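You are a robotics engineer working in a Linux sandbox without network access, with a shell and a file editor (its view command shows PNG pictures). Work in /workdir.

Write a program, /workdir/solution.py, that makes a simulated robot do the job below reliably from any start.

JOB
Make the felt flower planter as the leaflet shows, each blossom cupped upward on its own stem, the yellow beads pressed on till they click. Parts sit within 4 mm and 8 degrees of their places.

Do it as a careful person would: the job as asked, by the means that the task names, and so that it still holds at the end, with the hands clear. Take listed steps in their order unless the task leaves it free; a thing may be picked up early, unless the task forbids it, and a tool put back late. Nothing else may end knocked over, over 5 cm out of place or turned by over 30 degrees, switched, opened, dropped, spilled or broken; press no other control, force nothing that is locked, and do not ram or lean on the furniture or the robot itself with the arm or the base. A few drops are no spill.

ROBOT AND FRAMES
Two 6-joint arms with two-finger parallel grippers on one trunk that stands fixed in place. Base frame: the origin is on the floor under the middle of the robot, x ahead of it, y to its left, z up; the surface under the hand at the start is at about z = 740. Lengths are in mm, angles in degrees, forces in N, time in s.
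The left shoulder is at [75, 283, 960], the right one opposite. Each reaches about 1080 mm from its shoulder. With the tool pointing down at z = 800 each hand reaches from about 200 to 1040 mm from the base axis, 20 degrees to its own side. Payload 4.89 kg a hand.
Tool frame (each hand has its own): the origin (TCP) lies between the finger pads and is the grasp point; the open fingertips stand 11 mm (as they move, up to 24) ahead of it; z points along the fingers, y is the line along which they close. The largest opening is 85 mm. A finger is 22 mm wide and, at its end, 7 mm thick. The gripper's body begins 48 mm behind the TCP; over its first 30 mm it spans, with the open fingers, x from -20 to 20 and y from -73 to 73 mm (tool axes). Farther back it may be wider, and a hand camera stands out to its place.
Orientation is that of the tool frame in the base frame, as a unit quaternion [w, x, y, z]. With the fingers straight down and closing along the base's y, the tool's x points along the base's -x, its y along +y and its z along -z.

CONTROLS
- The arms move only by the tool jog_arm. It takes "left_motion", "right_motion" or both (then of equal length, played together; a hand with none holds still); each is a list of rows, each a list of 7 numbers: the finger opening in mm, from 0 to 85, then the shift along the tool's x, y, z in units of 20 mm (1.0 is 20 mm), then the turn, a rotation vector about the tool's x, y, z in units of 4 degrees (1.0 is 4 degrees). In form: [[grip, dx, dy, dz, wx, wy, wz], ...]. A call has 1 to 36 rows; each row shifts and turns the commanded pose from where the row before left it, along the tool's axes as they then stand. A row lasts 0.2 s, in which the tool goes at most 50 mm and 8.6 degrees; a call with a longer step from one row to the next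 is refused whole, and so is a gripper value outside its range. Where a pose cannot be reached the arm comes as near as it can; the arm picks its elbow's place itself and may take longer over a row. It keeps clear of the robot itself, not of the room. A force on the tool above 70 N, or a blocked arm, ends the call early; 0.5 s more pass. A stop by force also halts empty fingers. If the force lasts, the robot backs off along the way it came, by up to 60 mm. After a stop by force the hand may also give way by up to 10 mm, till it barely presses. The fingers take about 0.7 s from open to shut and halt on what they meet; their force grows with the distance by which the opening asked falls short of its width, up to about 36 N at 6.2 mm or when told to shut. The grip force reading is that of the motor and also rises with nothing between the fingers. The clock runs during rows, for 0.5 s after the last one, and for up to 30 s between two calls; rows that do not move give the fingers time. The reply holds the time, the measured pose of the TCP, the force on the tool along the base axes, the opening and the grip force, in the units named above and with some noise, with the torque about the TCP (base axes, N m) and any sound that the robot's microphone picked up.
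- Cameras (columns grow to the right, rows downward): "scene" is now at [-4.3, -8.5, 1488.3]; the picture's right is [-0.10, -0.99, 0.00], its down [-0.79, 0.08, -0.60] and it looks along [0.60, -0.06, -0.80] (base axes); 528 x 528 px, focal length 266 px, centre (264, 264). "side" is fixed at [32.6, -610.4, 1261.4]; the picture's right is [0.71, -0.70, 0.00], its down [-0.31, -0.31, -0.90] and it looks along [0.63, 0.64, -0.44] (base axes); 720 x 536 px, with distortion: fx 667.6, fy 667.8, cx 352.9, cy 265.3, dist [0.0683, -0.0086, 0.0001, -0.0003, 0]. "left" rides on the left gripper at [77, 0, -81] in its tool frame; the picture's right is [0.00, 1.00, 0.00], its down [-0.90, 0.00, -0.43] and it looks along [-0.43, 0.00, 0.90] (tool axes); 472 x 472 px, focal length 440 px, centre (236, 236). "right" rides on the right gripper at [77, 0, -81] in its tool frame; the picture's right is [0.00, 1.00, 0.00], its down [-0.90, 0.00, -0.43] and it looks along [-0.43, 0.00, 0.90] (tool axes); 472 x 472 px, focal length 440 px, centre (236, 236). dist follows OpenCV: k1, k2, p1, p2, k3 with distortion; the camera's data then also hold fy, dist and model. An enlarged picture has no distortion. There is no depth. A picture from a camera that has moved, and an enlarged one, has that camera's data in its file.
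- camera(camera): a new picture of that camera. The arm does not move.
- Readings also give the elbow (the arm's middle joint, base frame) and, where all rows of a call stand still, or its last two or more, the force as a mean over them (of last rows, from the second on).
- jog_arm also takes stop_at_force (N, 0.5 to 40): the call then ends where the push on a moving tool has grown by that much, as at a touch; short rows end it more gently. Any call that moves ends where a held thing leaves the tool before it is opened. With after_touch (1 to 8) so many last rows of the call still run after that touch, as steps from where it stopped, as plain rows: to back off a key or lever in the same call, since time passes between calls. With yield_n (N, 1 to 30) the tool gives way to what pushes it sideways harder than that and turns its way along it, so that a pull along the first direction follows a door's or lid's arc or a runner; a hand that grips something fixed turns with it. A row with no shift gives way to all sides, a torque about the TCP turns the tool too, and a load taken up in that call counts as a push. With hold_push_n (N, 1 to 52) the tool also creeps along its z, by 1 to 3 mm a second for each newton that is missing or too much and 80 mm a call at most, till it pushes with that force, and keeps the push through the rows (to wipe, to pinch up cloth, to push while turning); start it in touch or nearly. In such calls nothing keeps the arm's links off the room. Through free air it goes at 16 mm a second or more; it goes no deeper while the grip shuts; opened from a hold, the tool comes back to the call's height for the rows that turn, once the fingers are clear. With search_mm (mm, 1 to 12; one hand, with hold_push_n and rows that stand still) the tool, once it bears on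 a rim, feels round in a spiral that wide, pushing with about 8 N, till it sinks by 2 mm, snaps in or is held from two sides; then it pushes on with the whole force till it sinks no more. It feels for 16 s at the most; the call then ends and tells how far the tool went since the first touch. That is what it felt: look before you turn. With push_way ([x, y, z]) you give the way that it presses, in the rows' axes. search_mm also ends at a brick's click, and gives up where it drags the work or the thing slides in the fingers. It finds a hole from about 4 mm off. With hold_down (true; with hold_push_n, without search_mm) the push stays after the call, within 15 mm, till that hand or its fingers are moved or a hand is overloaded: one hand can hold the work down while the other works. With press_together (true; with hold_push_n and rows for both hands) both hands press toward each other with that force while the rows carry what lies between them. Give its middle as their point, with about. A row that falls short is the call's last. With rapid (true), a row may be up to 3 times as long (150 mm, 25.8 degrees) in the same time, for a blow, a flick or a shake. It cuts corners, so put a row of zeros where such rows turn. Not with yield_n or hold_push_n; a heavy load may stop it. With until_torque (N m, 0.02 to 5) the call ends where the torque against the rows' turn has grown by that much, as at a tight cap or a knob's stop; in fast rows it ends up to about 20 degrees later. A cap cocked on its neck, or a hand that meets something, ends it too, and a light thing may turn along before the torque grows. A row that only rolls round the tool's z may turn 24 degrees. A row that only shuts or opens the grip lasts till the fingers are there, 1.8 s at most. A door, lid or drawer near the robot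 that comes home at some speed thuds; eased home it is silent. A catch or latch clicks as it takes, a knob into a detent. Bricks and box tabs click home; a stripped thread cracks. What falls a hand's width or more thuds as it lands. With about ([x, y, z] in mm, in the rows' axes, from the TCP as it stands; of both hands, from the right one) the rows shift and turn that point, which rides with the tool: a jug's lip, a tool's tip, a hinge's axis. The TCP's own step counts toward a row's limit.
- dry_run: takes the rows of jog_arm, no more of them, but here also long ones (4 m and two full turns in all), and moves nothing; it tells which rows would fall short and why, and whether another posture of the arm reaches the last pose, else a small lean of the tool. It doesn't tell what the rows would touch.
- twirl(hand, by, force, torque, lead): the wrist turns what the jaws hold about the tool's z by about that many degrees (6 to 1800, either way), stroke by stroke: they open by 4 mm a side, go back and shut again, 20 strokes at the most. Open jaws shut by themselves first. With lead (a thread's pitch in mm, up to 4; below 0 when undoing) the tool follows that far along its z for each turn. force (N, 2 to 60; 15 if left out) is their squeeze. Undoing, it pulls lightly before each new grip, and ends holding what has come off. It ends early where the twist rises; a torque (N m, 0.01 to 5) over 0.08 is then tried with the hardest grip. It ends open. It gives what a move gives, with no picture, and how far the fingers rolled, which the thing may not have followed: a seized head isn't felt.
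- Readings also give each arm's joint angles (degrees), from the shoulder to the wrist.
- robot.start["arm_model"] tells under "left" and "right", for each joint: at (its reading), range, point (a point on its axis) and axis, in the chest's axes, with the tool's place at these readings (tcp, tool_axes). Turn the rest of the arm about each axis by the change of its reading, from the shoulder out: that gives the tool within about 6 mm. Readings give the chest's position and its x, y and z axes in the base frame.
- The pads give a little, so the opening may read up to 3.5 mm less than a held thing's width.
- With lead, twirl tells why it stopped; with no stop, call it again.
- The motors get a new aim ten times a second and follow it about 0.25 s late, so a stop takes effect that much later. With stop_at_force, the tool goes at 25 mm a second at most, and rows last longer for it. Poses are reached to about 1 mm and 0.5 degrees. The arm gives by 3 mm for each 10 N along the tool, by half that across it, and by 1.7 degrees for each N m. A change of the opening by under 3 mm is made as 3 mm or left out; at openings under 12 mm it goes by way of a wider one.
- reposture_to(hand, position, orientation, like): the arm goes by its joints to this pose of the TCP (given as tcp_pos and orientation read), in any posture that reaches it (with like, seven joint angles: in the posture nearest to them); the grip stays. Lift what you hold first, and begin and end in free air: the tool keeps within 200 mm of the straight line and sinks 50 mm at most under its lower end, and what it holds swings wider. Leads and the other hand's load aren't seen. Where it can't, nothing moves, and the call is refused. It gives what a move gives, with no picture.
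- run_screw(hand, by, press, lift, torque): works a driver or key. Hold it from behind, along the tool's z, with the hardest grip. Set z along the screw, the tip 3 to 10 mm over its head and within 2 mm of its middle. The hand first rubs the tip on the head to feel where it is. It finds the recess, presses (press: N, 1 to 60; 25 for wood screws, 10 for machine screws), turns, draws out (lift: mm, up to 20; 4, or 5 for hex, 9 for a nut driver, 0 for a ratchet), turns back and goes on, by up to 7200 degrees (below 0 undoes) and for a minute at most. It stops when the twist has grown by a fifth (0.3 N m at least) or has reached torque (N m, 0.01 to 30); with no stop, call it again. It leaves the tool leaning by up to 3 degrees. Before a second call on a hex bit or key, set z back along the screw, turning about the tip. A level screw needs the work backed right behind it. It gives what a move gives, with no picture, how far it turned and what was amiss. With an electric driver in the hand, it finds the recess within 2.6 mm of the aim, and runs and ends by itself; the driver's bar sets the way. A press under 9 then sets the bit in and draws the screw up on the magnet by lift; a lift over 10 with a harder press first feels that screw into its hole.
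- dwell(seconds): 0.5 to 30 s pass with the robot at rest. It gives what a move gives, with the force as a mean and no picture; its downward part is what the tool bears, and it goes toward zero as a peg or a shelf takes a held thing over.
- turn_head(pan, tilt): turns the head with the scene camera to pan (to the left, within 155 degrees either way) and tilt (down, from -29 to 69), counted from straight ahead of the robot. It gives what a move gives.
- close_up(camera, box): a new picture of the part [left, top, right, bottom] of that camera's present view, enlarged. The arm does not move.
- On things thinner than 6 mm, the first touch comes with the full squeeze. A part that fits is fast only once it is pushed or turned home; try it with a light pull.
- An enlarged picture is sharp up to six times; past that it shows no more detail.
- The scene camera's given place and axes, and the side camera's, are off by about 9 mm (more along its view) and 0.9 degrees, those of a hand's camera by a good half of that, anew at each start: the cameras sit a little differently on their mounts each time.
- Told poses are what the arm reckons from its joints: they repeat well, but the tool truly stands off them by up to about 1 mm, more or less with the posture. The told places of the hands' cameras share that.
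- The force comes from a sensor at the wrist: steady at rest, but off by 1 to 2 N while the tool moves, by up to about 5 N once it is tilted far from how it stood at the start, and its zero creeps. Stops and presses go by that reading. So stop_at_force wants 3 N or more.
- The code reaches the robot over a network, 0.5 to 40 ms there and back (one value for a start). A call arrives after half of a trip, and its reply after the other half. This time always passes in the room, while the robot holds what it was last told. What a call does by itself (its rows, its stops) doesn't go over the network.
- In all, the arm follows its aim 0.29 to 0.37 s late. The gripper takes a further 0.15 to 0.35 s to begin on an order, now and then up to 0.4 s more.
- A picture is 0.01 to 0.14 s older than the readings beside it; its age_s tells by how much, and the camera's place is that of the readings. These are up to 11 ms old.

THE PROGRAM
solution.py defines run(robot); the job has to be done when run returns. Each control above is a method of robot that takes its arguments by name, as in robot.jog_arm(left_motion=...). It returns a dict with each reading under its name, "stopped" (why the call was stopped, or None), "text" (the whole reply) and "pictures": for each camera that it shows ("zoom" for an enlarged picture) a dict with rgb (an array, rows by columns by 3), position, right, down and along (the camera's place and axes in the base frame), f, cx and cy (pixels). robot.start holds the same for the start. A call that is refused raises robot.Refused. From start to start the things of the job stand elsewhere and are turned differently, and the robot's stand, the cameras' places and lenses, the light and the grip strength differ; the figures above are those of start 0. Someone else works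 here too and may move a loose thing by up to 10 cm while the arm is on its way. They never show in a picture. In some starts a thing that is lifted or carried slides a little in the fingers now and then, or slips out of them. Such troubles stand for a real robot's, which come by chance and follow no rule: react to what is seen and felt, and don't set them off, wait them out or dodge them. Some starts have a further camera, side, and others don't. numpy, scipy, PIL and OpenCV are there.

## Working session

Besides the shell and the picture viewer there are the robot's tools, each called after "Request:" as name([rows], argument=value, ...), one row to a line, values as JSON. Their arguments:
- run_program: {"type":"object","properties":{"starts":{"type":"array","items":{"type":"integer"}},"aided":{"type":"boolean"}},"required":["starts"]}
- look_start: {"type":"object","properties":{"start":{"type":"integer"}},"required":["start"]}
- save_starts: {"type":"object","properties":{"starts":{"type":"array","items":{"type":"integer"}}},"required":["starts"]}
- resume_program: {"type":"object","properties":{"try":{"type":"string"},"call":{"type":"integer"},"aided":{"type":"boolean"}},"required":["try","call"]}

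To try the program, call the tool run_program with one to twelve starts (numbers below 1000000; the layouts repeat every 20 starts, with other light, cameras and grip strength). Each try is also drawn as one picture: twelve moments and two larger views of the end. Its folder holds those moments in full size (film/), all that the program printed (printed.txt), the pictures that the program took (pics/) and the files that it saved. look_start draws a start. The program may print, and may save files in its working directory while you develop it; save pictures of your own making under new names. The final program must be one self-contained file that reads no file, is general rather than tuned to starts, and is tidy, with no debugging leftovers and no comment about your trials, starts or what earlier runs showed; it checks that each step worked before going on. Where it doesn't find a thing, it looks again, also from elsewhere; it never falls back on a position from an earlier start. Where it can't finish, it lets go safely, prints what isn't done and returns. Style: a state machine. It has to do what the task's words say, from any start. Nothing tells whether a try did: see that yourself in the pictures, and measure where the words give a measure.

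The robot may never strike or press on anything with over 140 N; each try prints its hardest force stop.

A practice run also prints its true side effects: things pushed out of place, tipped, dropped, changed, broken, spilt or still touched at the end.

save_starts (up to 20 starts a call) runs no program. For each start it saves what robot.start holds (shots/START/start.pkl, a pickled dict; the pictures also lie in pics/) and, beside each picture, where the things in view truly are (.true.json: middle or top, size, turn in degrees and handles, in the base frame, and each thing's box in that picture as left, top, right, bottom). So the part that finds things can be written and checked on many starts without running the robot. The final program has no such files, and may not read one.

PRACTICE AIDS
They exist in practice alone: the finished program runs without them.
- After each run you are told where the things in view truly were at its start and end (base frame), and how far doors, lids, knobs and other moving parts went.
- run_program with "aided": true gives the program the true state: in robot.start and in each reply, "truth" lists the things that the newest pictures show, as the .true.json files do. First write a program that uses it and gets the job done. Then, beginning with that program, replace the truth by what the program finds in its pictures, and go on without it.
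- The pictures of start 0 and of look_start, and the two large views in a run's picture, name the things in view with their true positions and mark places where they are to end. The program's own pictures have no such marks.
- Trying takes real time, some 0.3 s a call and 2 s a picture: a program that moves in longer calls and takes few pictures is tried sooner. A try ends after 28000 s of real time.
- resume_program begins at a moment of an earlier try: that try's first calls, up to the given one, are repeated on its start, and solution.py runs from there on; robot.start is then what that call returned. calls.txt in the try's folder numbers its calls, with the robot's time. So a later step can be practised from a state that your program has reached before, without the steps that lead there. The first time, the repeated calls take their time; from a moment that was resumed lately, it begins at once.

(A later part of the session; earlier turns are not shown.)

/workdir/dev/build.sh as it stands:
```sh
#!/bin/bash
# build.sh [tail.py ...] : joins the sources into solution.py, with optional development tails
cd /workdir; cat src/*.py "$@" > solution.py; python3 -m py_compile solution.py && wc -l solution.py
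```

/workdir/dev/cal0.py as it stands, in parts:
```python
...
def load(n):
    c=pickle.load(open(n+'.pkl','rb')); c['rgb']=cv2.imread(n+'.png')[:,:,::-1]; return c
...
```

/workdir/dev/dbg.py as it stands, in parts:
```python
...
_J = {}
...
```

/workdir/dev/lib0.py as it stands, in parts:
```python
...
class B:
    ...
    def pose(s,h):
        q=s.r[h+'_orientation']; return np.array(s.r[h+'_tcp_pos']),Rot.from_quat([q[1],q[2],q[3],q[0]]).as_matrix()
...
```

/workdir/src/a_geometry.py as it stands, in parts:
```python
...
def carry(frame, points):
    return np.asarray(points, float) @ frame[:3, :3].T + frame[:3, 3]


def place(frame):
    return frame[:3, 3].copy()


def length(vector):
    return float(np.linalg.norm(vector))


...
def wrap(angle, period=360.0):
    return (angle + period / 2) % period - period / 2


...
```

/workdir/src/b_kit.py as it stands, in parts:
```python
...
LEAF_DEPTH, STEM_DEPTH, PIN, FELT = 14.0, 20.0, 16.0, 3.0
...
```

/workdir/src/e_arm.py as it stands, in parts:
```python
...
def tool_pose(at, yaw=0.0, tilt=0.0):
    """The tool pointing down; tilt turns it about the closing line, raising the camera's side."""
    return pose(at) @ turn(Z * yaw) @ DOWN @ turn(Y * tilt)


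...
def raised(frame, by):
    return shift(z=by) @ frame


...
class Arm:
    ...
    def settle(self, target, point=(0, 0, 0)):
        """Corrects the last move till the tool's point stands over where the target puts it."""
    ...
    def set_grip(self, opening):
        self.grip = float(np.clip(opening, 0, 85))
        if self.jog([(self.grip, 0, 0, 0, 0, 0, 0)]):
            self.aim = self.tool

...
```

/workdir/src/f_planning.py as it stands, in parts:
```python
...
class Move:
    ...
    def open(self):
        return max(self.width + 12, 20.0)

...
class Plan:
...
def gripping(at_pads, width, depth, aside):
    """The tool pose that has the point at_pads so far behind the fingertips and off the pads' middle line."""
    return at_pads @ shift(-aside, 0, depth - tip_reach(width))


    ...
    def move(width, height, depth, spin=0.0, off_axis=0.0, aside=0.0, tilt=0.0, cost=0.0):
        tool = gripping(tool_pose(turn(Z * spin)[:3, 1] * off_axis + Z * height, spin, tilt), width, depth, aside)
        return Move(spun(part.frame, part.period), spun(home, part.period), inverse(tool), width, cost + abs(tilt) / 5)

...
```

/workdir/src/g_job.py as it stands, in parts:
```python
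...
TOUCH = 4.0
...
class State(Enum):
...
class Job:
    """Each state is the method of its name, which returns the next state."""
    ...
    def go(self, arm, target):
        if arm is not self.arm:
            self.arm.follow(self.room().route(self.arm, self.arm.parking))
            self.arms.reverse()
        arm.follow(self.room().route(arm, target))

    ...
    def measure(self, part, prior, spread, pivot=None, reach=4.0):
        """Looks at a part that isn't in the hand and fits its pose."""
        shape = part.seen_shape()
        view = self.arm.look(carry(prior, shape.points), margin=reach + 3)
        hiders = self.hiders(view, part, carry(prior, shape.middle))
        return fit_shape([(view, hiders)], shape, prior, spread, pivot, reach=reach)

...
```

Request:
run_program(starts=[57,58,59,60,61,62,63])

```text
start 57: the program ran to its end; ended at 597 s after 402 calls; force stops 0; side effects: none; picture: runs/033_start57/film.png
truly, at the start (base frame, mm): short stem middle [690.0, 260.0, 802.0], turned -90.0 degrees; felt leaf middle [690.0, 40.0, 786.0], turned -90.0 degrees; large purple blossom middle [520.0, 241.0, 764.0], turned -90.0 degrees; small white blossom middle [590.0, -329.0, 764.0], turned -90.0 degrees; long stem middle [690.0, 212.0, 819.0], turned -90.0 degrees; felt leaf middle [690.0, -20.0, 786.0], turned -90.0 degrees; large pink blossom middle [608.0, 241.0, 764.0], turned -90.0 degrees; small purple blossom middle [515.0, -251.0, 764.0], turned -90.0 degrees; short stem middle [690.0, 116.0, 802.0], turned -90.0 degrees; felt leaf middle [690.0, -80.0, 786.0], turned -90.0 degrees; large blue blossom middle [520.0, 153.0, 764.0], turned -90.0 degrees; small pink blossom middle [590.0, -251.0, 764.0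], turned -90.0 degrees; long stem middle [690.0, 164.0, 819.0], turned -90.0 degrees; felt leaf middle [690.0, -140.0, 786.0], turned -90.0 degrees; large white blossom middle [608.0, 153.0, 764.0], turned -90.0 degrees; small blue blossom middle [515.0, -329.0, 764.0], turned -90.0 degrees
truly, at the end (base frame, mm): short stem middle [573.0, 55.0, 816.0], turned -90.0 degrees; felt leaf middle [533.0, 55.0, 804.0], turned -90.0 degrees; large purple blossom middle [573.0, 53.0, 858.0], turned -90.0 degrees; small white blossom middle [573.0, 54.0, 861.0], turned -90.0 degrees; long stem middle [573.0, -15.0, 833.0], turned -90.0 degrees; felt leaf middle [533.0, -15.0, 804.0], turned -90.0 degrees; large pink blossom middle [573.0, -16.0, 893.0], turned -90.0 degrees; small purple blossom middle [573.0, -16.0, 896.0], turned -90.0 degrees; short stem middle [573.0, -85.0, 816.0], turned -90.0 degrees; felt leaf middle [533.0, -85.0, 804.0], turned -90.0 degrees; large blue blossom middle [573.0, -87.0, 858.0], turned -90.0 degrees; small pink blossom middle [573.0, -87.0, 861.0], turned -90.0 degrees; long stem middle [573.0, -155.0, 833.0], turned -90.0 degrees; felt leaf middle [533.0, -155.0, 804.0], turned -90.0 degrees; large white blossom middle [573.0, -156.0, 893.0], turned -91.0 degrees; small blue blossom middle [573.0, -156.0, 896.0], turned -90.0 degrees
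The planter is finished.

start 58: the program ran to its end; ended at 603 s after 404 calls; force stops 0; side effects: none; picture: runs/033_start58/film.png
truly, at the start (base frame, mm): short stem middle [740.0, 160.0, 802.0], turned -90.0 degrees; felt leaf middle [740.0, -60.0, 786.0], turned -90.0 degrees; large purple blossom middle [570.0, 141.0, 764.0], turned -90.0 degrees; small white blossom middle [640.0, -429.0, 764.0], turned -90.0 degrees; long stem middle [740.0, 112.0, 819.0], turned -90.0 degrees; felt leaf middle [740.0, -120.0, 786.0], turned -90.0 degrees; large pink blossom middle [658.0, 142.0, 764.0], turned -90.0 degrees; small purple blossom middle [565.0, -351.0, 764.0], turned -90.0 degrees; short stem middle [740.0, 16.0, 802.0], turned -90.0 degrees; felt leaf middle [740.0, -180.0, 786.0], turned -90.0 degrees; large blue blossom middle [570.0, 53.0, 764.0], turned -90.0 degrees; small pink blossom middle [640.0, -351.0, 764.0], turned -90.0 degrees; long stem middle [740.0, 64.0, 819.0], turned -90.0 degrees; felt leaf middle [740.0, -240.0, 786.0], turned -90.0 degrees; large white blossom middle [658.0, 54.0, 764.0], turned -90.0 degrees; small blue blossom middle [565.0, -429.0, 764.0], turned -90.0 degrees
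truly, at the end (base frame, mm): short stem middle [623.0, -45.0, 816.0], turned -90.0 degrees; felt leaf middle [583.0, -44.0, 804.0], turned -90.0 degrees; large purple blossom middle [623.0, -47.0, 858.0], turned -90.0 degrees; small white blossom middle [623.0, -46.0, 861.0], turned -90.0 degrees; long stem middle [623.0, -115.0, 833.0], turned -89.0 degrees; felt leaf middle [583.0, -115.0, 804.0], turned -90.0 degrees; large pink blossom middle [624.0, -116.0, 893.0], turned -90.0 degrees; small purple blossom middle [624.0, -116.0, 896.0], turned -89.0 degrees; short stem middle [623.0, -185.0, 816.0], turned -90.0 degrees; felt leaf middle [583.0, -184.0, 804.0], turned -90.0 degrees; large blue blossom middle [624.0, -187.0, 858.0], turned -90.0 degrees; small pink blossom middle [624.0, -186.0, 861.0], turned -90.0 degrees; long stem middle [623.0, -255.0, 833.0], turned -90.0 degrees; felt leaf middle [583.0, -255.0, 804.0], turned -90.0 degrees; large white blossom middle [623.0, -257.0, 893.0], turned -90.0 degrees; small blue blossom middle [623.0, -256.0, 896.0], turned -88.0 degrees
short stem of flower 1: it stopped 20 mm short
The planter is finished.

start 59: the program ran to its end; ended at 585 s after 382 calls; force stops 0; side effects: none; picture: runs/033_start59/film.png
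truly, at the start (base frame, mm): short stem middle [740.0, 210.0, 802.0], turned -90.0 degrees; felt leaf middle [740.0, -10.0, 786.0], turned -90.0 degrees; large purple blossom middle [570.0, 191.0, 764.0], turned -90.0 degrees; small white blossom middle [640.0, -379.0, 764.0], turned -90.0 degrees; long stem middle [740.0, 162.0, 819.0], turned -90.0 degrees; felt leaf middle [740.0, -70.0, 786.0], turned -90.0 degrees; large pink blossom middle [658.0, 191.0, 764.0], turned -90.0 degrees; small purple blossom middle [565.0, -301.0, 764.0], turned -90.0 degrees; short stem middle [740.0, 66.0, 802.0], turned -90.0 degrees; felt leaf middle [740.0, -130.0, 786.0], turned -90.0 degrees; large blue blossom middle [570.0, 103.0, 764.0], turned -90.0 degrees; small pink blossom middle [640.0, -301.0, 764.0], turned -90.0 degrees; long stem middle [740.0, 114.0, 819.0], turned -90.0 degrees; felt leaf middle [740.0, -190.0, 786.0], turned -90.0 degrees; large white blossom middle [658.0, 103.0, 764.0], turned -90.0 degrees; small blue blossom middle [565.0, -379.0, 764.0], turned -90.0 degrees
truly, at the end (base frame, mm): short stem middle [623.0, 5.0, 816.0], turned -90.0 degrees; felt leaf middle [583.0, 5.0, 804.0], turned -89.0 degrees; large purple blossom middle [624.0, 3.0, 858.0], turned -90.0 degrees; small white blossom middle [623.0, 4.0, 861.0], turned -90.0 degrees; long stem middle [623.0, -65.0, 833.0], turned -90.0 degrees; felt leaf middle [583.0, -65.0, 804.0], turned -90.0 degrees; large pink blossom middle [623.0, -67.0, 893.0], turned -90.0 degrees; small purple blossom middle [623.0, -66.0, 896.0], turned -89.0 degrees; short stem middle [623.0, -135.0, 816.0], turned -90.0 degrees; felt leaf middle [583.0, -135.0, 804.0], turned -90.0 degrees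; large blue blossom middle [623.0, -137.0, 858.0], turned -90.0 degrees; small pink blossom middle [623.0, -136.0, 861.0], turned -90.0 degrees; long stem middle [623.0, -205.0, 833.0], turned -90.0 degrees; felt leaf middle [583.0, -205.0, 804.0], turned -90.0 degrees; large white blossom middle [623.0, -207.0, 893.0], turned -90.0 degrees; small blue blossom middle [623.0, -206.0, 896.0], turned -90.0 degrees
The planter is finished.

start 60: the program ran to its end; ended at 588 s after 388 calls; force stops 0; side effects: none; picture: runs/033_start60/film.png
truly, at the start (base frame, mm): short stem middle [690.0, 260.0, 802.0], turned -90.0 degrees; felt leaf middle [690.0, 40.0, 786.0], turned -90.0 degrees; large purple blossom middle [520.0, 241.0, 764.0], turned -90.0 degrees; small white blossom middle [590.0, -329.0, 764.0], turned -90.0 degrees; long stem middle [690.0, 212.0, 819.0], turned -90.0 degrees; felt leaf middle [690.0, -20.0, 786.0], turned -90.0 degrees; large pink blossom middle [608.0, 241.0, 764.0], turned -90.0 degrees; small purple blossom middle [515.0, -251.0, 764.0], turned -90.0 degrees; short stem middle [690.0, 116.0, 802.0], turned -90.0 degrees; felt leaf middle [690.0, -80.0, 786.0], turned -90.0 degrees; large blue blossom middle [520.0, 153.0, 764.0], turned -90.0 degrees; small pink blossom middle [590.0, -251.0, 764.0], turned -90.0 degrees; long stem middle [690.0, 164.0, 819.0], turned -90.0 degrees; felt leaf middle [690.0, -140.0, 786.0], turned -90.0 degrees; large white blossom middle [608.0, 153.0, 764.0], turned -90.0 degrees; small blue blossom middle [515.0, -329.0, 764.0], turned -90.0 degrees
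truly, at the end (base frame, mm): short stem middle [573.0, 55.0, 816.0], turned -90.0 degrees; felt leaf middle [533.0, 55.0, 804.0], turned -90.0 degrees; large purple blossom middle [574.0, 53.0, 858.0], turned -90.0 degrees; small white blossom middle [573.0, 54.0, 861.0], turned -89.0 degrees; long stem middle [573.0, -15.0, 833.0], turned -90.0 degrees; felt leaf middle [533.0, -15.0, 804.0], turned -89.0 degrees; large pink blossom middle [573.0, -17.0, 893.0], turned -90.0 degrees; small purple blossom middle [573.0, -16.0, 896.0], turned -90.0 degrees; short stem middle [573.0, -85.0, 816.0], turned -90.0 degrees; felt leaf middle [533.0, -85.0, 804.0], turned -90.0 degrees; large blue blossom middle [573.0, -87.0, 858.0], turned -90.0 degrees; small pink blossom middle [573.0, -87.0, 861.0], turned -90.0 degrees; long stem middle [573.0, -155.0, 833.0], turned -80.0 degrees; felt leaf middle [533.0, -155.0, 804.0], turned -90.0 degrees; large white blossom middle [574.0, -157.0, 893.0], turned -90.0 degrees; small blue blossom middle [573.0, -156.0, 896.0], turned -92.0 degrees
The planter is finished.

start 61: the program ran to its end; ended at 621 s after 411 calls; force stops 0; side effects: none; picture: runs/033_start61/film.png
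truly, at the start (base frame, mm): short stem middle [740.0, 210.0, 802.0], turned -90.0 degrees; felt leaf middle [740.0, -10.0, 786.0], turned -90.0 degrees; large purple blossom middle [570.0, 191.0, 764.0], turned -90.0 degrees; small white blossom middle [640.0, -379.0, 764.0], turned -90.0 degrees; long stem middle [740.0, 162.0, 819.0], turned -90.0 degrees; felt leaf middle [740.0, -70.0, 786.0], turned -90.0 degrees; large pink blossom middle [658.0, 191.0, 764.0], turned -90.0 degrees; small purple blossom middle [565.0, -301.0, 764.0], turned -90.0 degrees; short stem middle [740.0, 66.0, 802.0], turned -90.0 degrees; felt leaf middle [740.0, -130.0, 786.0], turned -90.0 degrees; large blue blossom middle [570.0, 103.0, 764.0], turned -90.0 degrees; small pink blossom middle [640.0, -301.0, 764.0], turned -90.0 degrees; long stem middle [740.0, 114.0, 819.0], turned -90.0 degrees; felt leaf middle [740.0, -190.0, 786.0], turned -90.0 degrees; large white blossom middle [658.0, 103.0, 764.0], turned -90.0 degrees; small blue blossom middle [565.0, -379.0, 764.0], turned -90.0 degrees
truly, at the end (base frame, mm): short stem middle [623.0, 5.0, 816.0], turned -91.0 degrees; felt leaf middle [583.0, 5.0, 804.0], turned -90.0 degrees; large purple blossom middle [622.0, 3.0, 858.0], turned -90.0 degrees; small white blossom middle [623.0, 4.0, 861.0], turned -91.0 degrees; long stem middle [623.0, -65.0, 833.0], turned -90.0 degrees; felt leaf middle [583.0, -65.0, 804.0], turned -90.0 degrees; large pink blossom middle [623.0, -67.0, 893.0], turned -90.0 degrees; small purple blossom middle [623.0, -66.0, 896.0], turned -93.0 degrees; short stem middle [623.0, -135.0, 816.0], turned -90.0 degrees; felt leaf middle [583.0, -135.0, 804.0], turned -90.0 degrees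; large blue blossom middle [623.0, -137.0, 858.0], turned -90.0 degrees; small pink blossom middle [623.0, -136.0, 861.0], turned -91.0 degrees; long stem middle [623.0, -205.0, 833.0], turned -90.0 degrees; felt leaf middle [583.0, -205.0, 804.0], turned -91.0 degrees; large white blossom middle [623.0, -206.0, 893.0], turned -90.0 degrees; small blue blossom middle [623.0, -206.0, 896.0], turned -90.0 degrees
bead of flower 2: it is not where it was
The planter is finished.

start 62: the program ran to its end; ended at 612 s after 402 calls; force stops 0; side effects: none; picture: runs/033_start62/film.png
truly, at the start (base frame, mm): short stem middle [740.0, 360.0, 802.0], turned -90.0 degrees; felt leaf middle [740.0, 140.0, 786.0], turned -90.0 degrees; large purple blossom middle [570.0, 341.0, 764.0], turned -90.0 degrees; small white blossom middle [640.0, -229.0, 764.0], turned -90.0 degrees; long stem middle [740.0, 312.0, 819.0], turned -90.0 degrees; felt leaf middle [740.0, 80.0, 786.0], turned -90.0 degrees; large pink blossom middle [658.0, 341.0, 764.0], turned -90.0 degrees; small purple blossom middle [565.0, -151.0, 764.0], turned -90.0 degrees; short stem middle [740.0, 216.0, 802.0], turned -90.0 degrees; felt leaf middle [740.0, 20.0, 786.0], turned -90.0 degrees; large blue blossom middle [570.0, 253.0, 764.0], turned -90.0 degrees; small pink blossom middle [640.0, -151.0, 764.0], turned -90.0 degrees; long stem middle [740.0, 264.0, 819.0], turned -90.0 degrees; felt leaf middle [740.0, -40.0, 786.0], turned -90.0 degrees; large white blossom middle [658.0, 253.0, 764.0], turned -90.0 degrees; small blue blossom middle [565.0, -229.0, 764.0], turned -90.0 degrees
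truly, at the end (base frame, mm): short stem middle [623.0, 155.0, 816.0], turned -90.0 degrees; felt leaf middle [583.0, 155.0, 804.0], turned -90.0 degrees; large purple blossom middle [623.0, 154.0, 858.0], turned -90.0 degrees; small white blossom middle [623.0, 154.0, 861.0], turned -90.0 degrees; long stem middle [623.0, 85.0, 833.0], turned -90.0 degrees; felt leaf middle [583.0, 85.0, 804.0], turned -90.0 degrees; large pink blossom middle [623.0, 84.0, 893.0], turned -90.0 degrees; small purple blossom middle [623.0, 84.0, 896.0], turned -90.0 degrees; short stem middle [623.0, 15.0, 816.0], turned -90.0 degrees; felt leaf middle [583.0, 15.0, 804.0], turned -90.0 degrees; large blue blossom middle [623.0, 13.0, 858.0], turned -90.0 degrees; small pink blossom middle [623.0, 14.0, 861.0], turned -91.0 degrees; long stem middle [623.0, -55.0, 833.0], turned -90.0 degrees; felt leaf middle [583.0, -55.0, 804.0], turned -90.0 degrees; large white blossom middle [623.0, -57.0, 893.0], turned -90.0 degrees; small blue blossom middle [623.0, -56.0, 896.0], turned -91.0 degrees
The planter is finished.

start 63: the program ran to its end; ended at 537 s after 367 calls; force stops 0; side effects: none; picture: runs/033_start63/film.png
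truly, at the start (base frame, mm): short stem middle [790.0, 210.0, 802.0], turned -90.0 degrees; felt leaf middle [790.0, -10.0, 786.0], turned -90.0 degrees; large purple blossom middle [620.0, 191.0, 764.0], turned -90.0 degrees; small white blossom middle [690.0, -379.0, 764.0], turned -90.0 degrees; long stem middle [790.0, 162.0, 819.0], turned -90.0 degrees; felt leaf middle [790.0, -70.0, 786.0], turned -90.0 degrees; large pink blossom middle [708.0, 191.0, 764.0], turned -90.0 degrees; small purple blossom middle [615.0, -301.0, 764.0], turned -90.0 degrees; short stem middle [790.0, 66.0, 802.0], turned -90.0 degrees; felt leaf middle [790.0, -130.0, 786.0], turned -90.0 degrees; large blue blossom middle [620.0, 103.0, 764.0], turned -90.0 degrees; small pink blossom middle [690.0, -301.0, 764.0], turned -90.0 degrees; long stem middle [790.0, 114.0, 819.0], turned -90.0 degrees; felt leaf middle [790.0, -190.0, 786.0], turned -90.0 degrees; large white blossom middle [708.0, 103.0, 764.0], turned -90.0 degrees; small blue blossom middle [615.0, -379.0, 764.0], turned -90.0 degrees
truly, at the end (base frame, mm): short stem middle [673.0, 5.0, 816.0], turned -90.0 degrees; felt leaf middle [633.0, 5.0, 804.0], turned -90.0 degrees; large purple blossom middle [673.0, 3.0, 858.0], turned -90.0 degrees; small white blossom middle [673.0, 4.0, 861.0], turned -89.0 degrees; long stem middle [673.0, -65.0, 833.0], turned -90.0 degrees; felt leaf middle [633.0, -65.0, 804.0], turned -90.0 degrees; large pink blossom middle [673.0, -67.0, 893.0], turned -90.0 degrees; small purple blossom middle [673.0, -66.0, 896.0], turned -89.0 degrees; short stem middle [673.0, -135.0, 816.0], turned -89.0 degrees; felt leaf middle [633.0, -135.0, 804.0], turned -90.0 degrees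; large blue blossom middle [673.0, -136.0, 858.0], turned -90.0 degrees; small pink blossom middle [673.0, -136.0, 861.0], turned -90.0 degrees; long stem middle [673.0, -205.0, 833.0], turned -90.0 degrees; felt leaf middle [633.0, -205.0, 804.0], turned -90.0 degrees; large white blossom middle [673.0, -207.0, 893.0], turned -90.0 degrees; small blue blossom middle [673.0, -206.0, 896.0], turned -93.0 degrees
The planter is finished.
```

```bash
cd /workdir; ls runs/033_start60 | grep -v "^[0-9][0-9][0-9]_"; awk '/LOCATE long stem of flower 4/{c++} c>=1' runs/033_start60/log.txt | head -22 | cut -c1-190; echo; awk '/LOCATE short stem of flower 1/{c++} c>=1' runs/033_start58/log.txt | head -40 | cut -c1-190
```

```text
calls.txt
film
film.png
log.txt
pics
printed.txt
solution.py
  239.7 LOCATE long stem of flower 4 cpu 22
  239.7    plan long stem of flower 4: left home True width 16.0 cost 3.6 pick yaw -45 tilt 0 put yaw -45 tilt 0 lean 0->0 foot 188.0 end -248.0
  243.1       l 7  [688.93 165.42 930.93] yaw -44.5 tilt 0.2 open 28.3 gf 0.1 F [-0.5, -0.6, -0.4] 
  243.1    fit 064_locate share 0.92 n 256 d [-0.43  0.67  0.43] rot [0.41 0.26 0.  ] at [688.96 164.59 827.55]
  243.1 PICK long stem of flower 4 cpu 23
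  246.3       l 12 {'stop_at_force': 4.0} [688.74 163.92 876.53] yaw -44.5 tilt 0.2 open 28.3 gf 0.0 F [-0.1, -0.2, 0.1] 
  247.8       l 1  [688.64 163.91 876.53] yaw -44.5 tilt 0.2 open 15.6 gf 25.8 F [0.1, 0.0, 0.2] 
  249.1       l 3  [688.94 163.82 906.73] yaw -44.6 tilt 0.1 open 15.6 gf 25.6 F [-0.3, -0.1, -0.9] 
  249.1 AIM long stem of flower 4 cpu 23
  252.2       l 12  [ 580.84 -162.38  936.23] yaw -44.6 tilt 0.1 open 15.6 gf 25.7 F [0.0, 0.2, -0.2] 
  252.2    fit 065_aim share 1.00 n 146 d [ 0.89  0.33 -0.  ] rot [-0.14 -0.37  0.  ] at [ 580.47 -161.74  878.83]
  252.2    fit 066_aim share 0.81 n 74 d [ 0.6   0.21 -0.01] rot [0. 0. 0.] at [ 574.11 -154.84  783.11]
  252.2 INSERT long stem of flower 4 cpu 23
  253.2       l 1  [ 574.5  -155.62  935.83] yaw -44.6 tilt 0.7 open 15.6 gf 25.4 F [0.1, -0.2, -0.5] 
  255.1       l 6 {'stop_at_force': 4.0} [ 574.3  -155.72  915.73] yaw -44.6 tilt 0.7 open 15.6 gf 25.4 F [0.1, -0.1, 0.2] 
  256.2       l 2  [ 575.29 -154.71  915.63] yaw -44.6 tilt 0.7 open 15.6 gf 25.8 F [-0.1, -0.6, 0.1] 
  259.7       l 14 {'stop_at_force': 4.0} [ 575.5  -155.01  890.03] yaw -44.6 tilt 0.7 open 15.6 gf 25.7 F [-0.1, -0.1, 2.4] 
  261.0       l 1  [ 575.4  -155.01  888.83] yaw -44.6 tilt 0.7 open 23.1 gf 0.0 F [0.0, -0.3, 0.4] 
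  262.3       l 3  [ 575.3  -155.01  944.13] yaw -44.6 tilt 0.7 open 23.1 gf 0.0 F [-0.2, -0.1, -1.1] 
  262.3 VERIFY long stem of flower 4 cpu 23
  262.3    fit 067_verify share 0.95 n 243 d [0.27 0.29 1.54] rot [-0.05 -0.17 -1.2 ] at [ 573.54 -154.69  844.66]
  262.3 CHOOSE long stem of flower 4 cpu 23

  168.5 LOCATE short stem of flower 1 cpu 11
  168.5    plan short stem of flower 1: left home True width 16.0 cost 4.3 pick yaw -45 tilt 0 put yaw -45 tilt 0 lean 0->0 foot 188.0 end -191.0
  172.5       r 11  [ 419.9 -539.4 1000.2] yaw 0.0 tilt 0.2 open 85.2 gf 0.1 F [0.5, 0.2, -0.5] 
  176.1       l 14  [737.12 158.14 895.75] yaw -45.3 tilt 0.1 open 28.4 gf 0.1 F [-0.8, 1.0, 0.2] 
  176.1    fit 050_locate share 0.92 n 203 d [-1.28  0.93  0.26] rot [0.21 0.49 0.  ] at [738.4  161.09 810.35]
  176.1 PICK short stem of flower 1 cpu 12
  179.3       l 12 {'stop_at_force': 4.0} [738.4  161.15 841.95] yaw -45.2 tilt 0.1 open 28.4 gf 0.0 F [-0.3, 0.6, 0.0] 
  180.6       l 1  [738.4  160.85 841.95] yaw -44.8 tilt 0.3 open 15.6 gf 18.6 F [-0.4, -0.2, 0.1] 
  181.8       l 3  [738.5  161.15 872.75] yaw -44.7 tilt 0.4 open 15.6 gf 18.8 F [-0.9, 0.7, -1.0] 
  181.8 AIM short stem of flower 1 cpu 12
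  185.2       l 13  [630.56 -54.13 900.25] yaw -44.7 tilt 0.4 open 15.6 gf 18.3 F [-0.8, 0.8, -0.1] 
  185.2    fit 051_aim share 0.82 n 211 d [-0.56  0.26 -0.01] rot [0.41 0.7  0.  ] at [631.03 -54.01 860.39]
  185.2    fit 052_aim share 0.82 n 74 d [-0.04  0.17 -0.01] rot [0. 0. 0.] at [622.57 -44.7  783.57]
  185.2 INSERT short stem of flower 1 cpu 12
  186.2       l 1  [621.4  -44.38 900.15] yaw -44.7 tilt 0.7 open 15.6 gf 18.5 F [-1.2, -0.3, -0.4] 
  187.8       l 5 {'stop_at_force': 4.0} [621.1  -44.28 881.15] yaw -44.7 tilt 0.7 open 15.6 gf 18.9 F [-0.4, 0.4, 0.1] 
  188.9       l 2  [622.11 -45.38 881.15] yaw -44.7 tilt 0.6 open 15.6 gf 18.6 F [-0.7, 0.4, 0.1] 
  190.7       l 14 {'stop_at_force': 4.0} [622.21 -45.18 874.45] yaw -44.7 tilt 0.6 open 15.6 gf 19.0 F [-0.6, 0.3, -0.6] ["stopped in row 7 (left hand): the force on the tool changed by as 
  190.7    !!! Trouble('it stopped 20 mm short')
  190.7 RECOVER short stem of flower 1 cpu 12
  191.8       l 2  [621.91 -45.28 894.45] yaw -44.7 tilt 0.6 open 15.6 gf 18.5 F [-0.9, 0.3, -0.6] 
  191.8 AIM short stem of flower 1 cpu 12
  193.3       l 4  [629.45 -53.64 904.45] yaw -44.7 tilt 0.6 open 15.6 gf 18.6 F [-0.7, 0.7, -0.3] 
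  193.3    fit 054_aim share 0.81 n 271 d [-0.05  0.   -0.05] rot [-0.12  0.45  0.  ] at [630.24 -53.37 864.65]
  193.3    fit 055_aim share 0.79 n 62 d [-0.14  0.19 -0.02] rot [0. 0. 0.] at [622.46 -44.68 783.57]
  193.3 FEEL short stem of flower 1 cpu 12
  194.3       l 1  [630.55 -53.63 904.35] yaw -44.7 tilt 0.6 open 15.6 gf 18.5 F [-0.3, 1.0, -0.3] 
  198.3       l 19 {'stop_at_force': 4.0} [630.65 -53.83 876.05] yaw -44.7 tilt 0.7 open 15.6 gf 18.2 F [-0.7, 0.5, 1.0] ["stopped in row 17 (left hand): the force on the tool changed by as 
  198.3    fit 056_feel share 0.82 n 274 d [-0.65  0.49 -0.07] rot [0.45 2.12 0.  ] at [631.53 -53.6  836.16]
  198.3    fit 057_feel share 0.82 n 72 d [ 0.4  -0.13 -0.02] rot [0. 0. 0.] at [622.87 -44.81 783.57]
  198.3    fit 058_feel share 0.97 n 143 d [-0.07  0.    0.21] rot [0. 0. 0.] at [631.39 -53.37 818.37]
  199.3       l 1  [630.45 -53.53 888.15] yaw -44.7 tilt 0.6 open 15.6 gf 18.3 F [-0.7, 0.1, -0.8] 
  199.3    felt: foot moved by [-0.05  0.08 -0.16] turned [-0.01  0.14 -0.05]
  199.3 INSERT short stem of flower 1 cpu 12
  200.2       l 1  [622.   -44.38 887.95] yaw -44.7 tilt 0.9 open 15.6 gf 18.7 F [-0.2, 0.6, 0.2] 
  201.2       l 2 {'stop_at_force': 4.0} [622.2  -44.38 880.85] yaw -44.7 tilt 1.0 open 15.6 gf 18.6 F [-0.9, 0.1, -0.2] 
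  202.3       l 2  [620.81 -45.39 880.75] yaw -44.7 tilt 1.0 open 15.6 gf 19.0 F [-0.8, 0.1, 0.1] 
  203.4       l 2  [622.   -44.48 880.55] yaw -44.7 tilt 1.0 open 15.6 gf 18.5 F [-0.9, -0.1, 0.3] 
  204.5       l 2  [621.9  -44.48 880.65] yaw -44.7 tilt 1.0 open 15.6 gf 18.5 F [-1.0, 0.1, 0.4] 
  207.7       l 13 {'stop_at_force': 4.0} [621.61 -44.88 855.95] yaw -44.7 tilt 1.0 open 15.6 gf 18.3 F [-0.8, 0.5, 3.0] 
```

```bash
cd /workdir; cat src/e_arm.py; python3 -c "
import json;t=json.load(open('shots/0/pics/000_scene.true.json'));print({k:(v if not isinstance(v,list) else v[0]) for k,v in t.items()})"; grep -l truth dev/*.py
```

```text
# ---------------------------------------------------------------------------------------------
# The arms
# ---------------------------------------------------------------------------------------------

DOWN = turn(Y * 180)
CAMERA_MOUNT = shift(77, 0, -81.7) @ turn(Y * -25.5) @ turn(Z * 90)
PARKING = np.array([420.0, 540.0, 1000.0])
ROW_SHIFT, ROW_TURN, ROWS_A_CALL = 20.0, 4.0, 36


class Trouble(Exception):
    """A step didn't work out and has to be tried afresh."""


def tool_pose(at, yaw=0.0, tilt=0.0):
    """The tool pointing down; tilt turns it about the closing line, raising the camera's side."""
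    return pose(at) @ turn(Z * yaw) @ DOWN @ turn(Y * tilt)


def yaw_of(tool):
    return heading(tool @ DOWN)


def raised(frame, by):
    return shift(z=by) @ frame


def hovering(tool, back, up):
    """The tool raised and drawn back from its camera's side, so that the camera sees where it was."""
    return pose(Z * up - back * unit(tool[:3, 0] * (1, 1, 0))) @ tool


def aimed(mount, point, distance, yaw, tilt):
    """The tool pose that has the point in the middle of the hand camera's picture."""
    tool = tool_pose((0, 0, 0), yaw, tilt)
    return pose(point - carry(tool @ mount, Z * distance)) @ tool


def alike(a, b):
    step = inverse(a) @ b
    return length(place(step)) < 45 and length(rotation_vector(step)) < 10


def between(a, b, step):
    """Tool poses from a (left out) to b. The yaw never passes through a half turn."""
    ends = [np.r_[place(tool), rotation_vector(swing(-Z, tool[:3, 2])), yaw_of(tool)] for tool in (a, b)]
    way = ends[1] - ends[0]
    count = int(np.ceil(max(length(way[:3]) / step, (length(way[3:6]) + abs(way[6])) / 8.0, 1e-6)))
    points = (ends[0] + way * k / count for k in range(1, count + 1))
    return [pose(point[:3]) @ turn(point[3:6]) @ turn(Z * point[6]) @ DOWN for point in points]


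def tip_reach(opening):
    """How far the fingertips stand ahead of the tool's origin; they swing forward as they shut."""
    return float(np.sqrt(57.5 ** 2 - (opening / 2 - 5.5) ** 2)) - 33.4


def finger_boxes(opening):
    """The pads, the fingers' backs and the knuckles, as boxes in the tool's frame."""
    inner, tip = opening / 2, tip_reach(opening)
    one = np.array([((-11, inner, tip - 40), (11, inner + 7.5, tip)),
                    ((-11, inner + 7, tip - 40), (11, inner + 15, tip - 5)),
                    ((-15, inner + 2, tip - 68), (15, inner + 35, tip - 38))])
    return np.concatenate([one, np.sort(one * (1, -1, 1), axis=1)])


def hand_boxes(opening):
    """The fingers, the gripper's body, its socket, the camera and the wrist."""
    half = min(73.0, opening / 2 + 58)
    return np.concatenate([finger_boxes(opening),
                           [((-20, -half, -90), (20, half, -44)), ((-40, -40, -150), (40, 40, -78)),
                            ((-56, -20, -135), (-30, 20, -80)), ((40, -18, -130), (104, 18, -79)),
                            ((-45, -45, -200), (45, 45, -142))]])


class Linkage:
    """An arm's joints, for telling beforehand which poses it reaches."""

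    MOVING = [0, 1, 3, 4, 5, 6]

    def __init__(self, model, chest):
        self.points = carry(chest, np.array(model['point'])[self.MOVING])
        self.axes = np.array(model['axis'])[self.MOVING] @ chest[:3, :3].T
        self.rest = np.array(model['at'])[self.MOVING]
        self.limits = np.array(model['range'], float)[self.MOVING] + (3, -3)
        # The elbow and the wrist stay short of where the arm is stretched out or would meet itself.
        self.limits[2], self.limits[3, 1], self.limits[4] = (16, 155), 232, (12, 150)
        self.tool = chest @ pose(model['tcp'], np.array(model['tool_axes']).T)

    def forward(self, angles):
        moved, points, axes = np.eye(4), [], []
        for point, axis, angle in zip(self.points, self.axes, angles - self.rest):
            points.append(carry(moved, point))
            axes.append(moved[:3, :3] @ axis)
            link = turn(axis * angle)
            link[:3, 3] = point - link[:3, :3] @ point
            moved = moved @ link
        return moved @ self.tool, np.array(points), np.array(axes)

    def solve(self, tool):
        """The joint angles and the joints' places for a tool pose, or None out of reach."""
        angles = self.rest.copy()
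        angles[5] += self.axes[5, 2] * (yaw_of(tool) - yaw_of(self.tool))
        for _ in range(25):
            now, points, axes = self.forward(angles)
            miss = np.r_[place(tool) - place(now), 300 * np.radians(rotation_vector(tool @ inverse(now)))]
            if length(miss) < 1:
                inside = np.all((angles > self.limits[:, 0]) & (angles < self.limits[:, 1]))
                return (angles, points) if inside else None
            slopes = np.c_[np.cross(axes, place(now) - points), 300 * axes].T
            step = np.degrees(np.linalg.solve(slopes.T @ slopes + 100 * np.eye(6), slopes.T @ miss))
            angles += step / max(1.0, np.abs(step).max() / 25)
        return None


class Arm:
    """One arm with its gripper and camera. Its poses are in the frame that both arms share."""

    def __init__(self, robot, name):
        self.robot, self.name, self.reply = robot, name, robot.start
        chest = pose(self.reply['chest position'], np.array(self.reply['chest axes']).T)
        self.linkage = Linkage(self.reply['arm_model'][name], chest)
        self.parking = tool_pose(PARKING * (1, 1 if name == 'left' else -1, 1))
        self.bias, self.mount, self.calibrated = np.eye(4), CAMERA_MOUNT, False
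        picture = self.reply['pictures'][name]
        self.cast = light_cast(picture['rgb'])
        self.whole = View(picture, np.eye(4), self.cast)
        self.grip = float(np.clip(self.opening, 0, 85))
        self.aim = self.tool
        self.load, self.hold, self.width = None, None, None
        self.clicked = False
        self.unreached = []

    @property
    def tool(self):
        w, x, y, z = self.reply[self.name + '_orientation']
        return self.bias @ pose(self.reply[self.name + '_tcp_pos'], Rotation.from_quat([x, y, z, w]).as_matrix())

    @property
    def opening(self):
        return self.reply[self.name + '_opening']

    @property
    def squeezing(self):
        """Whether something keeps the fingers from the opening asked."""
        return self.reply[self.name + '_finger_force'] > 2 and self.opening > self.grip + 1.2

    @property
    def gap(self):
        """The room between the pads: the held part's width, else the opening asked."""
        return self.width if self.load else self.grip

    def jog(self, rows, **options):
        self.reply = self.robot.jog_arm(**{self.name + '_motion': [list(map(float, row)) for row in rows]}, **options)
        sounds = self.reply['text'].partition('heard:')[2].partition('\n')[0]
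        self.clicked |= 'snap' in sounds or 'click' in sounds
        return self.reply['stopped']

    def follow(self, poses, touch=None):
        """Goes through the poses, one a row. With touch (N), tells whether a touch ended the move."""
        steps = [inverse(a) @ b for a, b in zip([self.aim] + poses, poses)]
        rows = [(self.grip, *place(step) / ROW_SHIFT, *rotation_vector(step) / ROW_TURN) for step in steps]
        for first in range(0, len(rows), ROWS_A_CALL):
            stopped = self.jog(rows[first:first + ROWS_A_CALL], **({'stop_at_force': touch} if touch else {}))
            if stopped:
                self.aim = self.tool
                if touch and 'as much as was asked' in stopped:
                    return True
                raise Trouble(f'the {self.name} arm was stopped: {stopped}')
        # The arm moves in steps of about a millimetre, so its aim lies within half a step unless it is held back.
        lag = inverse(self.tool) @ poses[-1]
        slack = pose(np.clip(0.7 * place(lag), -0.5, 0.5)) @ turn(np.clip(0.7 * rotation_vector(lag), -0.2, 0.2))
        pressed = length(self.reply[self.name + '_force']) > 9
        self.aim = poses[-1] if pressed else self.tool @ slack
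        if length(place(lag)) > 5 + 0.012 * sum(length(place(step)) for step in steps):
            if not pressed:
                self.unreached.append(poses[-1])
            raise Trouble(f'the {self.name} arm fell short of its aim')
        return False

    def move(self, target, step=40.0, touch=None):
        return self.follow(between(self.aim, target, step), touch)

    def settle(self, target, point=(0, 0, 0)):
        """Corrects the last move till the tool's point stands over where the target puts it."""
        for _ in range(3):
            miss = (carry(target, point) - carry(self.tool, point)) * (1, 1, 0)
            if np.abs(self.tool[:3, :2].T @ miss).max() < 0.6:
                break
            self.aim = self.tool
            self.follow([pose(miss) @ self.tool] * 2)

    def press(self, forces, target):
        """Presses along the tool, keeping over the target, with one force after another till something clicks."""
        still, leaning = (self.grip, 0, 0, 0, 0, 0, 0), np.zeros(3)
        for force in forces:
            if not self.clicked:
                aside = place(inverse(self.tool) @ target) * (1, 1, 0)
                self.jog([(self.grip, *aside / ROW_SHIFT, 0, 0, 0)] + [still] * 4, hold_push_n=force)
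                leaning += aside
        # The arm has given under the force, so its aim lies deeper than it stands.
        self.jog([(self.grip, *(-leaning - Z * 25) / 5 / ROW_SHIFT, 0, 0, 0)] * 5)
        self.aim = self.tool

        self.grip = float(np.clip(opening, 0, 85))
        if self.jog([(self.grip, 0, 0, 0, 0, 0, 0)]):
            self.aim = self.tool

    def look(self, points=None, margin=6.0):
        """A picture from the hand's camera, enlarged round the points if there are any."""
        frame = self.tool @ self.mount
        if points is None:
            return View(self.robot.camera(camera=self.name)['pictures'][self.name], frame, self.cast)
        self.whole.frame = frame
        box = self.whole.box(points, margin)
        return View(self.robot.close_up(camera=self.name, box=box)['pictures']['zoom'], frame, self.cast)

    def hiders(self):
        """What of the hand and its load stands between the camera and the table."""
        fingers = [carry(self.tool, corners(*box)) for box in finger_boxes(self.gap)]
        load = [carry(self.tool @ self.hold, piece) for piece in self.load.shape.pieces] if self.load else []
        return fingers + load

    def fingertips(self):
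        """Points on the fingers' ends."""
        across, along = np.add(self.gap / 2, (1, 7)), np.linspace(-10, 10, 3)
        return carry(self.tool, list(itertools.product(along, np.r_[across, -across], [tip_reach(self.gap)])))

    def finger_fronts(self):
        """The fingers' sides toward the camera, which hide some of a held part."""
        fronts = [corners((high[0] - 1, *low[1:]), high) for low, high in finger_boxes(self.gap)]
        return [carry(self.tool, front) for front in fronts]


{'time_s': 0.0, 'things': {'name': 'short stem', 'centre': [690.0, 260.0, 802.0], 'size': [16.0, 16.0, 105.0], 'yaw': -90.0, 'tilt': 0, 'foot_top_z': [749.0, 854.0], 'box': [166, 220, 175, 239]}}
dev/base.py
dev/dbg.py
dev/drops.py
dev/kin.py
dev/lib0.py
dev/lib1.py
dev/off.py
dev/s22.py
dev/s40.py
dev/solution_run012.py
dev/t10.py
dev/t3.py
```

```bash
cd /workdir; cat dev/t10.py | head -40; cat > dev/t13.py <<'E'
KEEP = False
def _ty(arm, at):
    t = arm.reply['truth']; t = t['things'] if isinstance(t, dict) else t
    e = min((e for e in t if 'stem' in e['name']), key=lambda e: length(np.array(e['centre'])[:2] - at[:2]))
    return e['yaw'], e['tilt']
def _choose(self):
    _J['state'] = 'choose'
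    part = self.part = next(p for p in self.parts if p.kind == 'stem' and p.sort == 'long' and p.frame[1, 3] > self.kit[1, 3] + 250)
    arm = next(a for a in self.arms if a.name == 'left')
    arm.grip = 28.0
    base = part.frame
    for k, yaw in enumerate(np.r_[np.arange(-48, 49, 3.0)]):
        tool = gripping(tool_pose(carry(base, Z * (part.shape.top - PIN - 6)), yaw), 16, 14, 0)
        if k == 0:
            self.go(arm, raised(tool, 55))
            fit = self.measure(part, base, (2, 2, 0.3, 1.5, 1.5, 0), np.zeros(3))
            base = pose(place(fit.frame))
            tool = gripping(tool_pose(carry(base, Z * (part.shape.top - PIN - 6)), yaw), 16, 14, 0)
        arm.move(tool, 10)
        arm.settle(tool)
        at = place(tool)
        y0 = _ty(arm, at)
        arm.set_grip(10.5)
        y1 = _ty(arm, at); o, f = arm.opening, arm.reply['left_finger_force']
        arm.move(raised(arm.aim, 30), 10)
        y2 = _ty(arm, at)
        up = arm.aim
        arm.move(pose((-100, -120, 30)) @ up); arm.move(up)
        y3 = _ty(arm, at); o2 = arm.opening
        arm.settle(raised(tool, 30))
        arm.move(raised(arm.aim, -10), 5); arm.settle(raised(tool, 20))
        st = arm.move(raised(arm.aim, -20.5), 3, TOUCH)
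        y4 = _ty(arm, at)
        if arm.tool[2, 3] > tool[2, 3] + 5:
            print('missed'); break
        arm.set_grip(23)
        y5 = _ty(arm, at)
        print(f'yaw {yaw:.0f} rel {wrap(yaw - y0[0] - 90, 90):.1f} open {o} {o2} f {f}', *[f'{a}/{b}' for a, b in (y0, y1, y2, y3, y4, y5)])
    arm.move(raised(arm.aim, 60))
    self.parts = []
    return State.END
Job.choose = _choose
E
dev/build.sh dev/dbg.py dev/t13.py
```

```text
KEEP = False
# logs the true turn of the stems whenever it changes (aided runs)
_turns = {}
def _note(reply):
    for th in reply.get('truth') or []:
        if 'stem' in str(th.get('name')):
            m = th.get('centre'); key = (th['name'], round(m[0] / 30), round(m[1] / 30))
            t = (th.get('yaw'), th.get('tilt'))
            if _turns.get(key) != t:
                _turns[key] = t
                L('   TRUE', th['name'], m, t)
_run0 = run
class _Spy:
    def __init__(self, robot): self._r = robot
    def __getattr__(self, name):
        f = getattr(self._r, name)
        if name in ('camera', 'close_up', 'jog_arm'):
            def g(*a, **k):
                r = f(*a, **k); _note(r); return r
            return g
        return f
def run(robot):
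    _run0(_Spy(robot))
2332 solution.py
```

Request:
run_program(starts=[60], aided=true)

```text
start 60: the program ran to its end; ended at 449 s after 345 calls; force stops 0; side effects: none; picture: runs/034_start60/film.png
truly, at the start (base frame, mm): short stem middle [690.0, 260.0, 802.0], turned -90.0 degrees; felt leaf middle [690.0, 40.0, 786.0], turned -90.0 degrees; large purple blossom middle [520.0, 241.0, 764.0], turned -90.0 degrees; small white blossom middle [590.0, -329.0, 764.0], turned -90.0 degrees; long stem middle [690.0, 212.0, 819.0], turned -90.0 degrees; felt leaf middle [690.0, -20.0, 786.0], turned -90.0 degrees; large pink blossom middle [608.0, 241.0, 764.0], turned -90.0 degrees; small purple blossom middle [515.0, -251.0, 764.0], turned -90.0 degrees; short stem middle [690.0, 116.0, 802.0], turned -90.0 degrees; felt leaf middle [690.0, -80.0, 786.0], turned -90.0 degrees; large blue blossom middle [520.0, 153.0, 764.0], turned -90.0 degrees; small pink blossom middle [590.0, -251.0, 764.0], turned -90.0 degrees; long stem middle [690.0, 164.0, 819.0], turned -90.0 degrees; felt leaf middle [690.0, -140.0, 786.0], turned -90.0 degrees; large white blossom middle [608.0, 153.0, 764.0], turned -90.0 degrees; small blue blossom middle [515.0, -329.0, 764.0], turned -90.0 degrees
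truly, at the end (base frame, mm): short stem middle [690.0, 260.0, 802.0], turned -90.0 degrees; felt leaf middle [690.0, 40.0, 786.0], turned -90.0 degrees; large purple blossom middle [520.0, 241.0, 764.0], turned -90.0 degrees; small white blossom middle [590.0, -329.0, 764.0], turned -90.0 degrees; long stem middle [690.0, 212.0, 819.0], turned -79.0 degrees; felt leaf middle [690.0, -20.0, 786.0], turned -90.0 degrees; large pink blossom middle [608.0, 241.0, 764.0], turned -90.0 degrees; small purple blossom middle [515.0, -251.0, 764.0], turned -90.0 degrees; short stem middle [690.0, 116.0, 802.0], turned -90.0 degrees; felt leaf middle [690.0, -80.0, 786.0], turned -90.0 degrees; large blue blossom middle [520.0, 153.0, 764.0], turned -90.0 degrees; small pink blossom middle [590.0, -251.0, 764.0], turned -90.0 degrees; long stem middle [690.0, 164.0, 819.0], turned -90.0 degrees; felt leaf middle [690.0, -140.0, 786.0], turned -90.0 degrees; large white blossom middle [608.0, 153.0, 764.0], turned -90.0 degrees; small blue blossom middle [515.0, -329.0, 764.0], turned -90.0 degrees
5.6 f 25.4 -91.0/2 -91.0/2 -91.0/2 -91.0/2 -91.0/2 -91.0/0
yaw -33 rel -32.0 open 15.6 15.6 f 25.3 -91.0/0 -91.0/0 -91.0/0 -91.0/0 -91.0/0 -91.0/0
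yaw -30 rel -29.0 open 15.6 15.6 f 25.5 -91.0/0 -91.0/0 -91.0/0 -91.0/1 -91.0/0 -90.0/0
yaw -27 rel -27.0 open 15.6 15.6 f 25.8 -90.0/0 -90.0/0 -90.0/0 -90.0/1 -90.0/0 -90.0/0
yaw -24 rel -24.0 open 15.6 15.6 f 25.7 -90.0/0 -90.0/0 -90.0/0 -90.0/0 -90.0/0 -90.0/1
yaw -21 rel -21.0 open 15.6 15.6 f 25.7 -90.0/0 -90.0/0 -90.0/0 -90.0/0 -90.0/0 -90.0/0
yaw -18 rel -18.0 open 15.6 15.6 f 26.3 -90.0/0 -90.0/0 -90.0/0 -94.0/0 -94.0/1 -94.0/0
yaw -15 rel -11.0 open 15.6 15.6 f 25.4 -94.0/0 -94.0/0 -94.0/0 -94.0/0 -94.0/0 -94.0/0
yaw -12 rel -8.0 open 15.6 15.6 f 25.6 -94.0/0 -94.0/0 -94.0/0 -91.0/0 -91.0/1 -91.0/0
yaw -9 rel -8.0 open 15.6 15.6 f 25.7 -91.0/0 -91.0/0 -91.0/0 -91.0/1 -91.0/0 -91.0/0
yaw -6 rel -5.0 open 15.6 15.6 f 25.9 -91.0/0 -91.0/0 -91.0/0 -91.0/0 -90.0/0 -91.0/2
yaw -3 rel -2.0 open 15.6 15.6 f 26.2 -91.0/2 -90.0/1 -90.0/1 -90.0/1 -90.0/1 -90.0/1
yaw 0 rel 0.0 open 15.6 15.6 f 25.6 -90.0/0 -90.0/0 -90.0/0 -90.0/0 -90.0/0 -90.0/0
yaw 3 rel 3.0 open 15.6 15.6 f 25.4 -90.0/0 -90.0/0 -90.0/0 -90.0/0 -90.0/0 -90.0/0
yaw 6 rel 6.0 open 15.6 15.6 f 25.4 -90.0/0 -90.0/0 -90.0/0 -90.0/0 -91.0/0 -90.0/1
yaw 9 rel 9.0 open 15.6 15.6 f 26.0 -90.0/0 -90.0/0 -90.0/0 -90.0/0 -90.0/0 -91.0/0
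yaw 12 rel 13.0 open 15.6 15.6 f 25.5 -91.0/0 -91.0/0 -91.0/0 -91.0/1 -90.0/0 -90.0/1
yaw 15 rel 15.0 open 15.6 15.6 f 25.4 -90.0/0 -91.0/0 -91.0/0 -91.0/1 -91.0/0 -91.0/1
yaw 18 rel 19.0 open 15.6 15.6 f 25.1 -91.0/0 -91.0/0 -91.0/0 -90.0/0 -90.0/0 -90.0/2
yaw 21 rel 21.0 open 15.6 15.6 f 25.6 -90.0/2 -90.0/0 -90.0/0 -90.0/0 -90.0/0 -90.0/0
yaw 24 rel 24.0 open 15.6 15.6 f 25.6 -90.0/0 -90.0/0 -90.0/0 -90.0/0 -90.0/0 -90.0/1
yaw 27 rel 27.0 open 15.6 15.6 f 26.3 -90.0/1 -90.0/0 -90.0/0 -90.0/0 -90.0/0 -90.0/2
yaw 30 rel 30.0 open 15.6 15.6 f 25.3 -90.0/2 -90.0/1 -90.0/1 -90.0/1 -90.0/1 -90.0/0
yaw 33 rel 33.0 open 15.6 15.6 f 25.8 -90.0/0 -90.0/0 -90.0/0 -91.0/1 -91.0/1 -90.0/0
yaw 36 rel 36.0 open 15.6 15.6 f 25.4 -90.0/0 -91.0/0 -91.0/0 -91.0/0 -91.0/0 -90.0/0
yaw 39 rel 39.0 open 15.6 15.6 f 25.9 -90.0/0 -90.0/0 -90.0/0 -90.0/0 -90.0/0 -90.0/1
yaw 42 rel 42.0 open 15.6 15.6 f 25.6 -90.0/0 -90.0/0 -90.0/0 -90.0/0 -90.0/0 -90.0/0
yaw 45 rel -45.0 open 15.6 15.6 f 25.3 -90.0/0 -90.0/0 -90.0/0 -79.0/0 -79.0/0 -79.0/1
yaw 48 rel 37.0 open 15.6 15.6 f 25.3 -79.0/0 -79.0/0 -79.0/0 -79.0/0 -79.0/0 -79.0/1
The planter is finished.
```

```bash
cd /workdir; python3 - <<'E'
s=open('dev/t13.py').read()
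s=s.replace("    return e['yaw'], e['tilt']","    return e['yaw'], e['tilt'], np.array(e['centre'])")
s=s.replace("for k, yaw in enumerate(np.r_[np.arange(-48, 49, 3.0)]):","y5 = (-90,)\n    for k in range(70):\n        rel = (0, 11.25)[k % 2] + 22.5 * (k // 2 % 4 - 2)\n        yaw = y5[0] + 90 + rel")
s=s.replace("""        print(f'yaw {yaw:.0f} rel {wrap(yaw - y0[0] - 90, 90):.1f} open {o} {o2} f {f}', *[f'{a}/{b}' for a, b in (y0, y1, y2, y3, y4, y5)])""",
"""        fs[k % 2].append(f)
        if abs(y5[0] - y0[0]) > 1 or length(y3[2] - y2[2]) > 1.5:
            print(f'{k} rel {rel:.1f} open {o} {o2} f {f}', *[f'{a:.0f}/{b}' for a, b, c in (y0, y1, y2, y3, y4, y5)], y3[2] - y2[2])""")
s=s.replace("    base = part.frame\n","    base = part.frame; fs = [[], []]\n")
s=s.replace("    self.parts = []","    print(k, [(np.mean(f).round(2), np.std(f).round(2)) for f in fs])\n    self.parts = []")
open('dev/t13.py','w').write(s)
E
dev/build.sh dev/dbg.py dev/t13.py
```

```text
2338 solution.py
```

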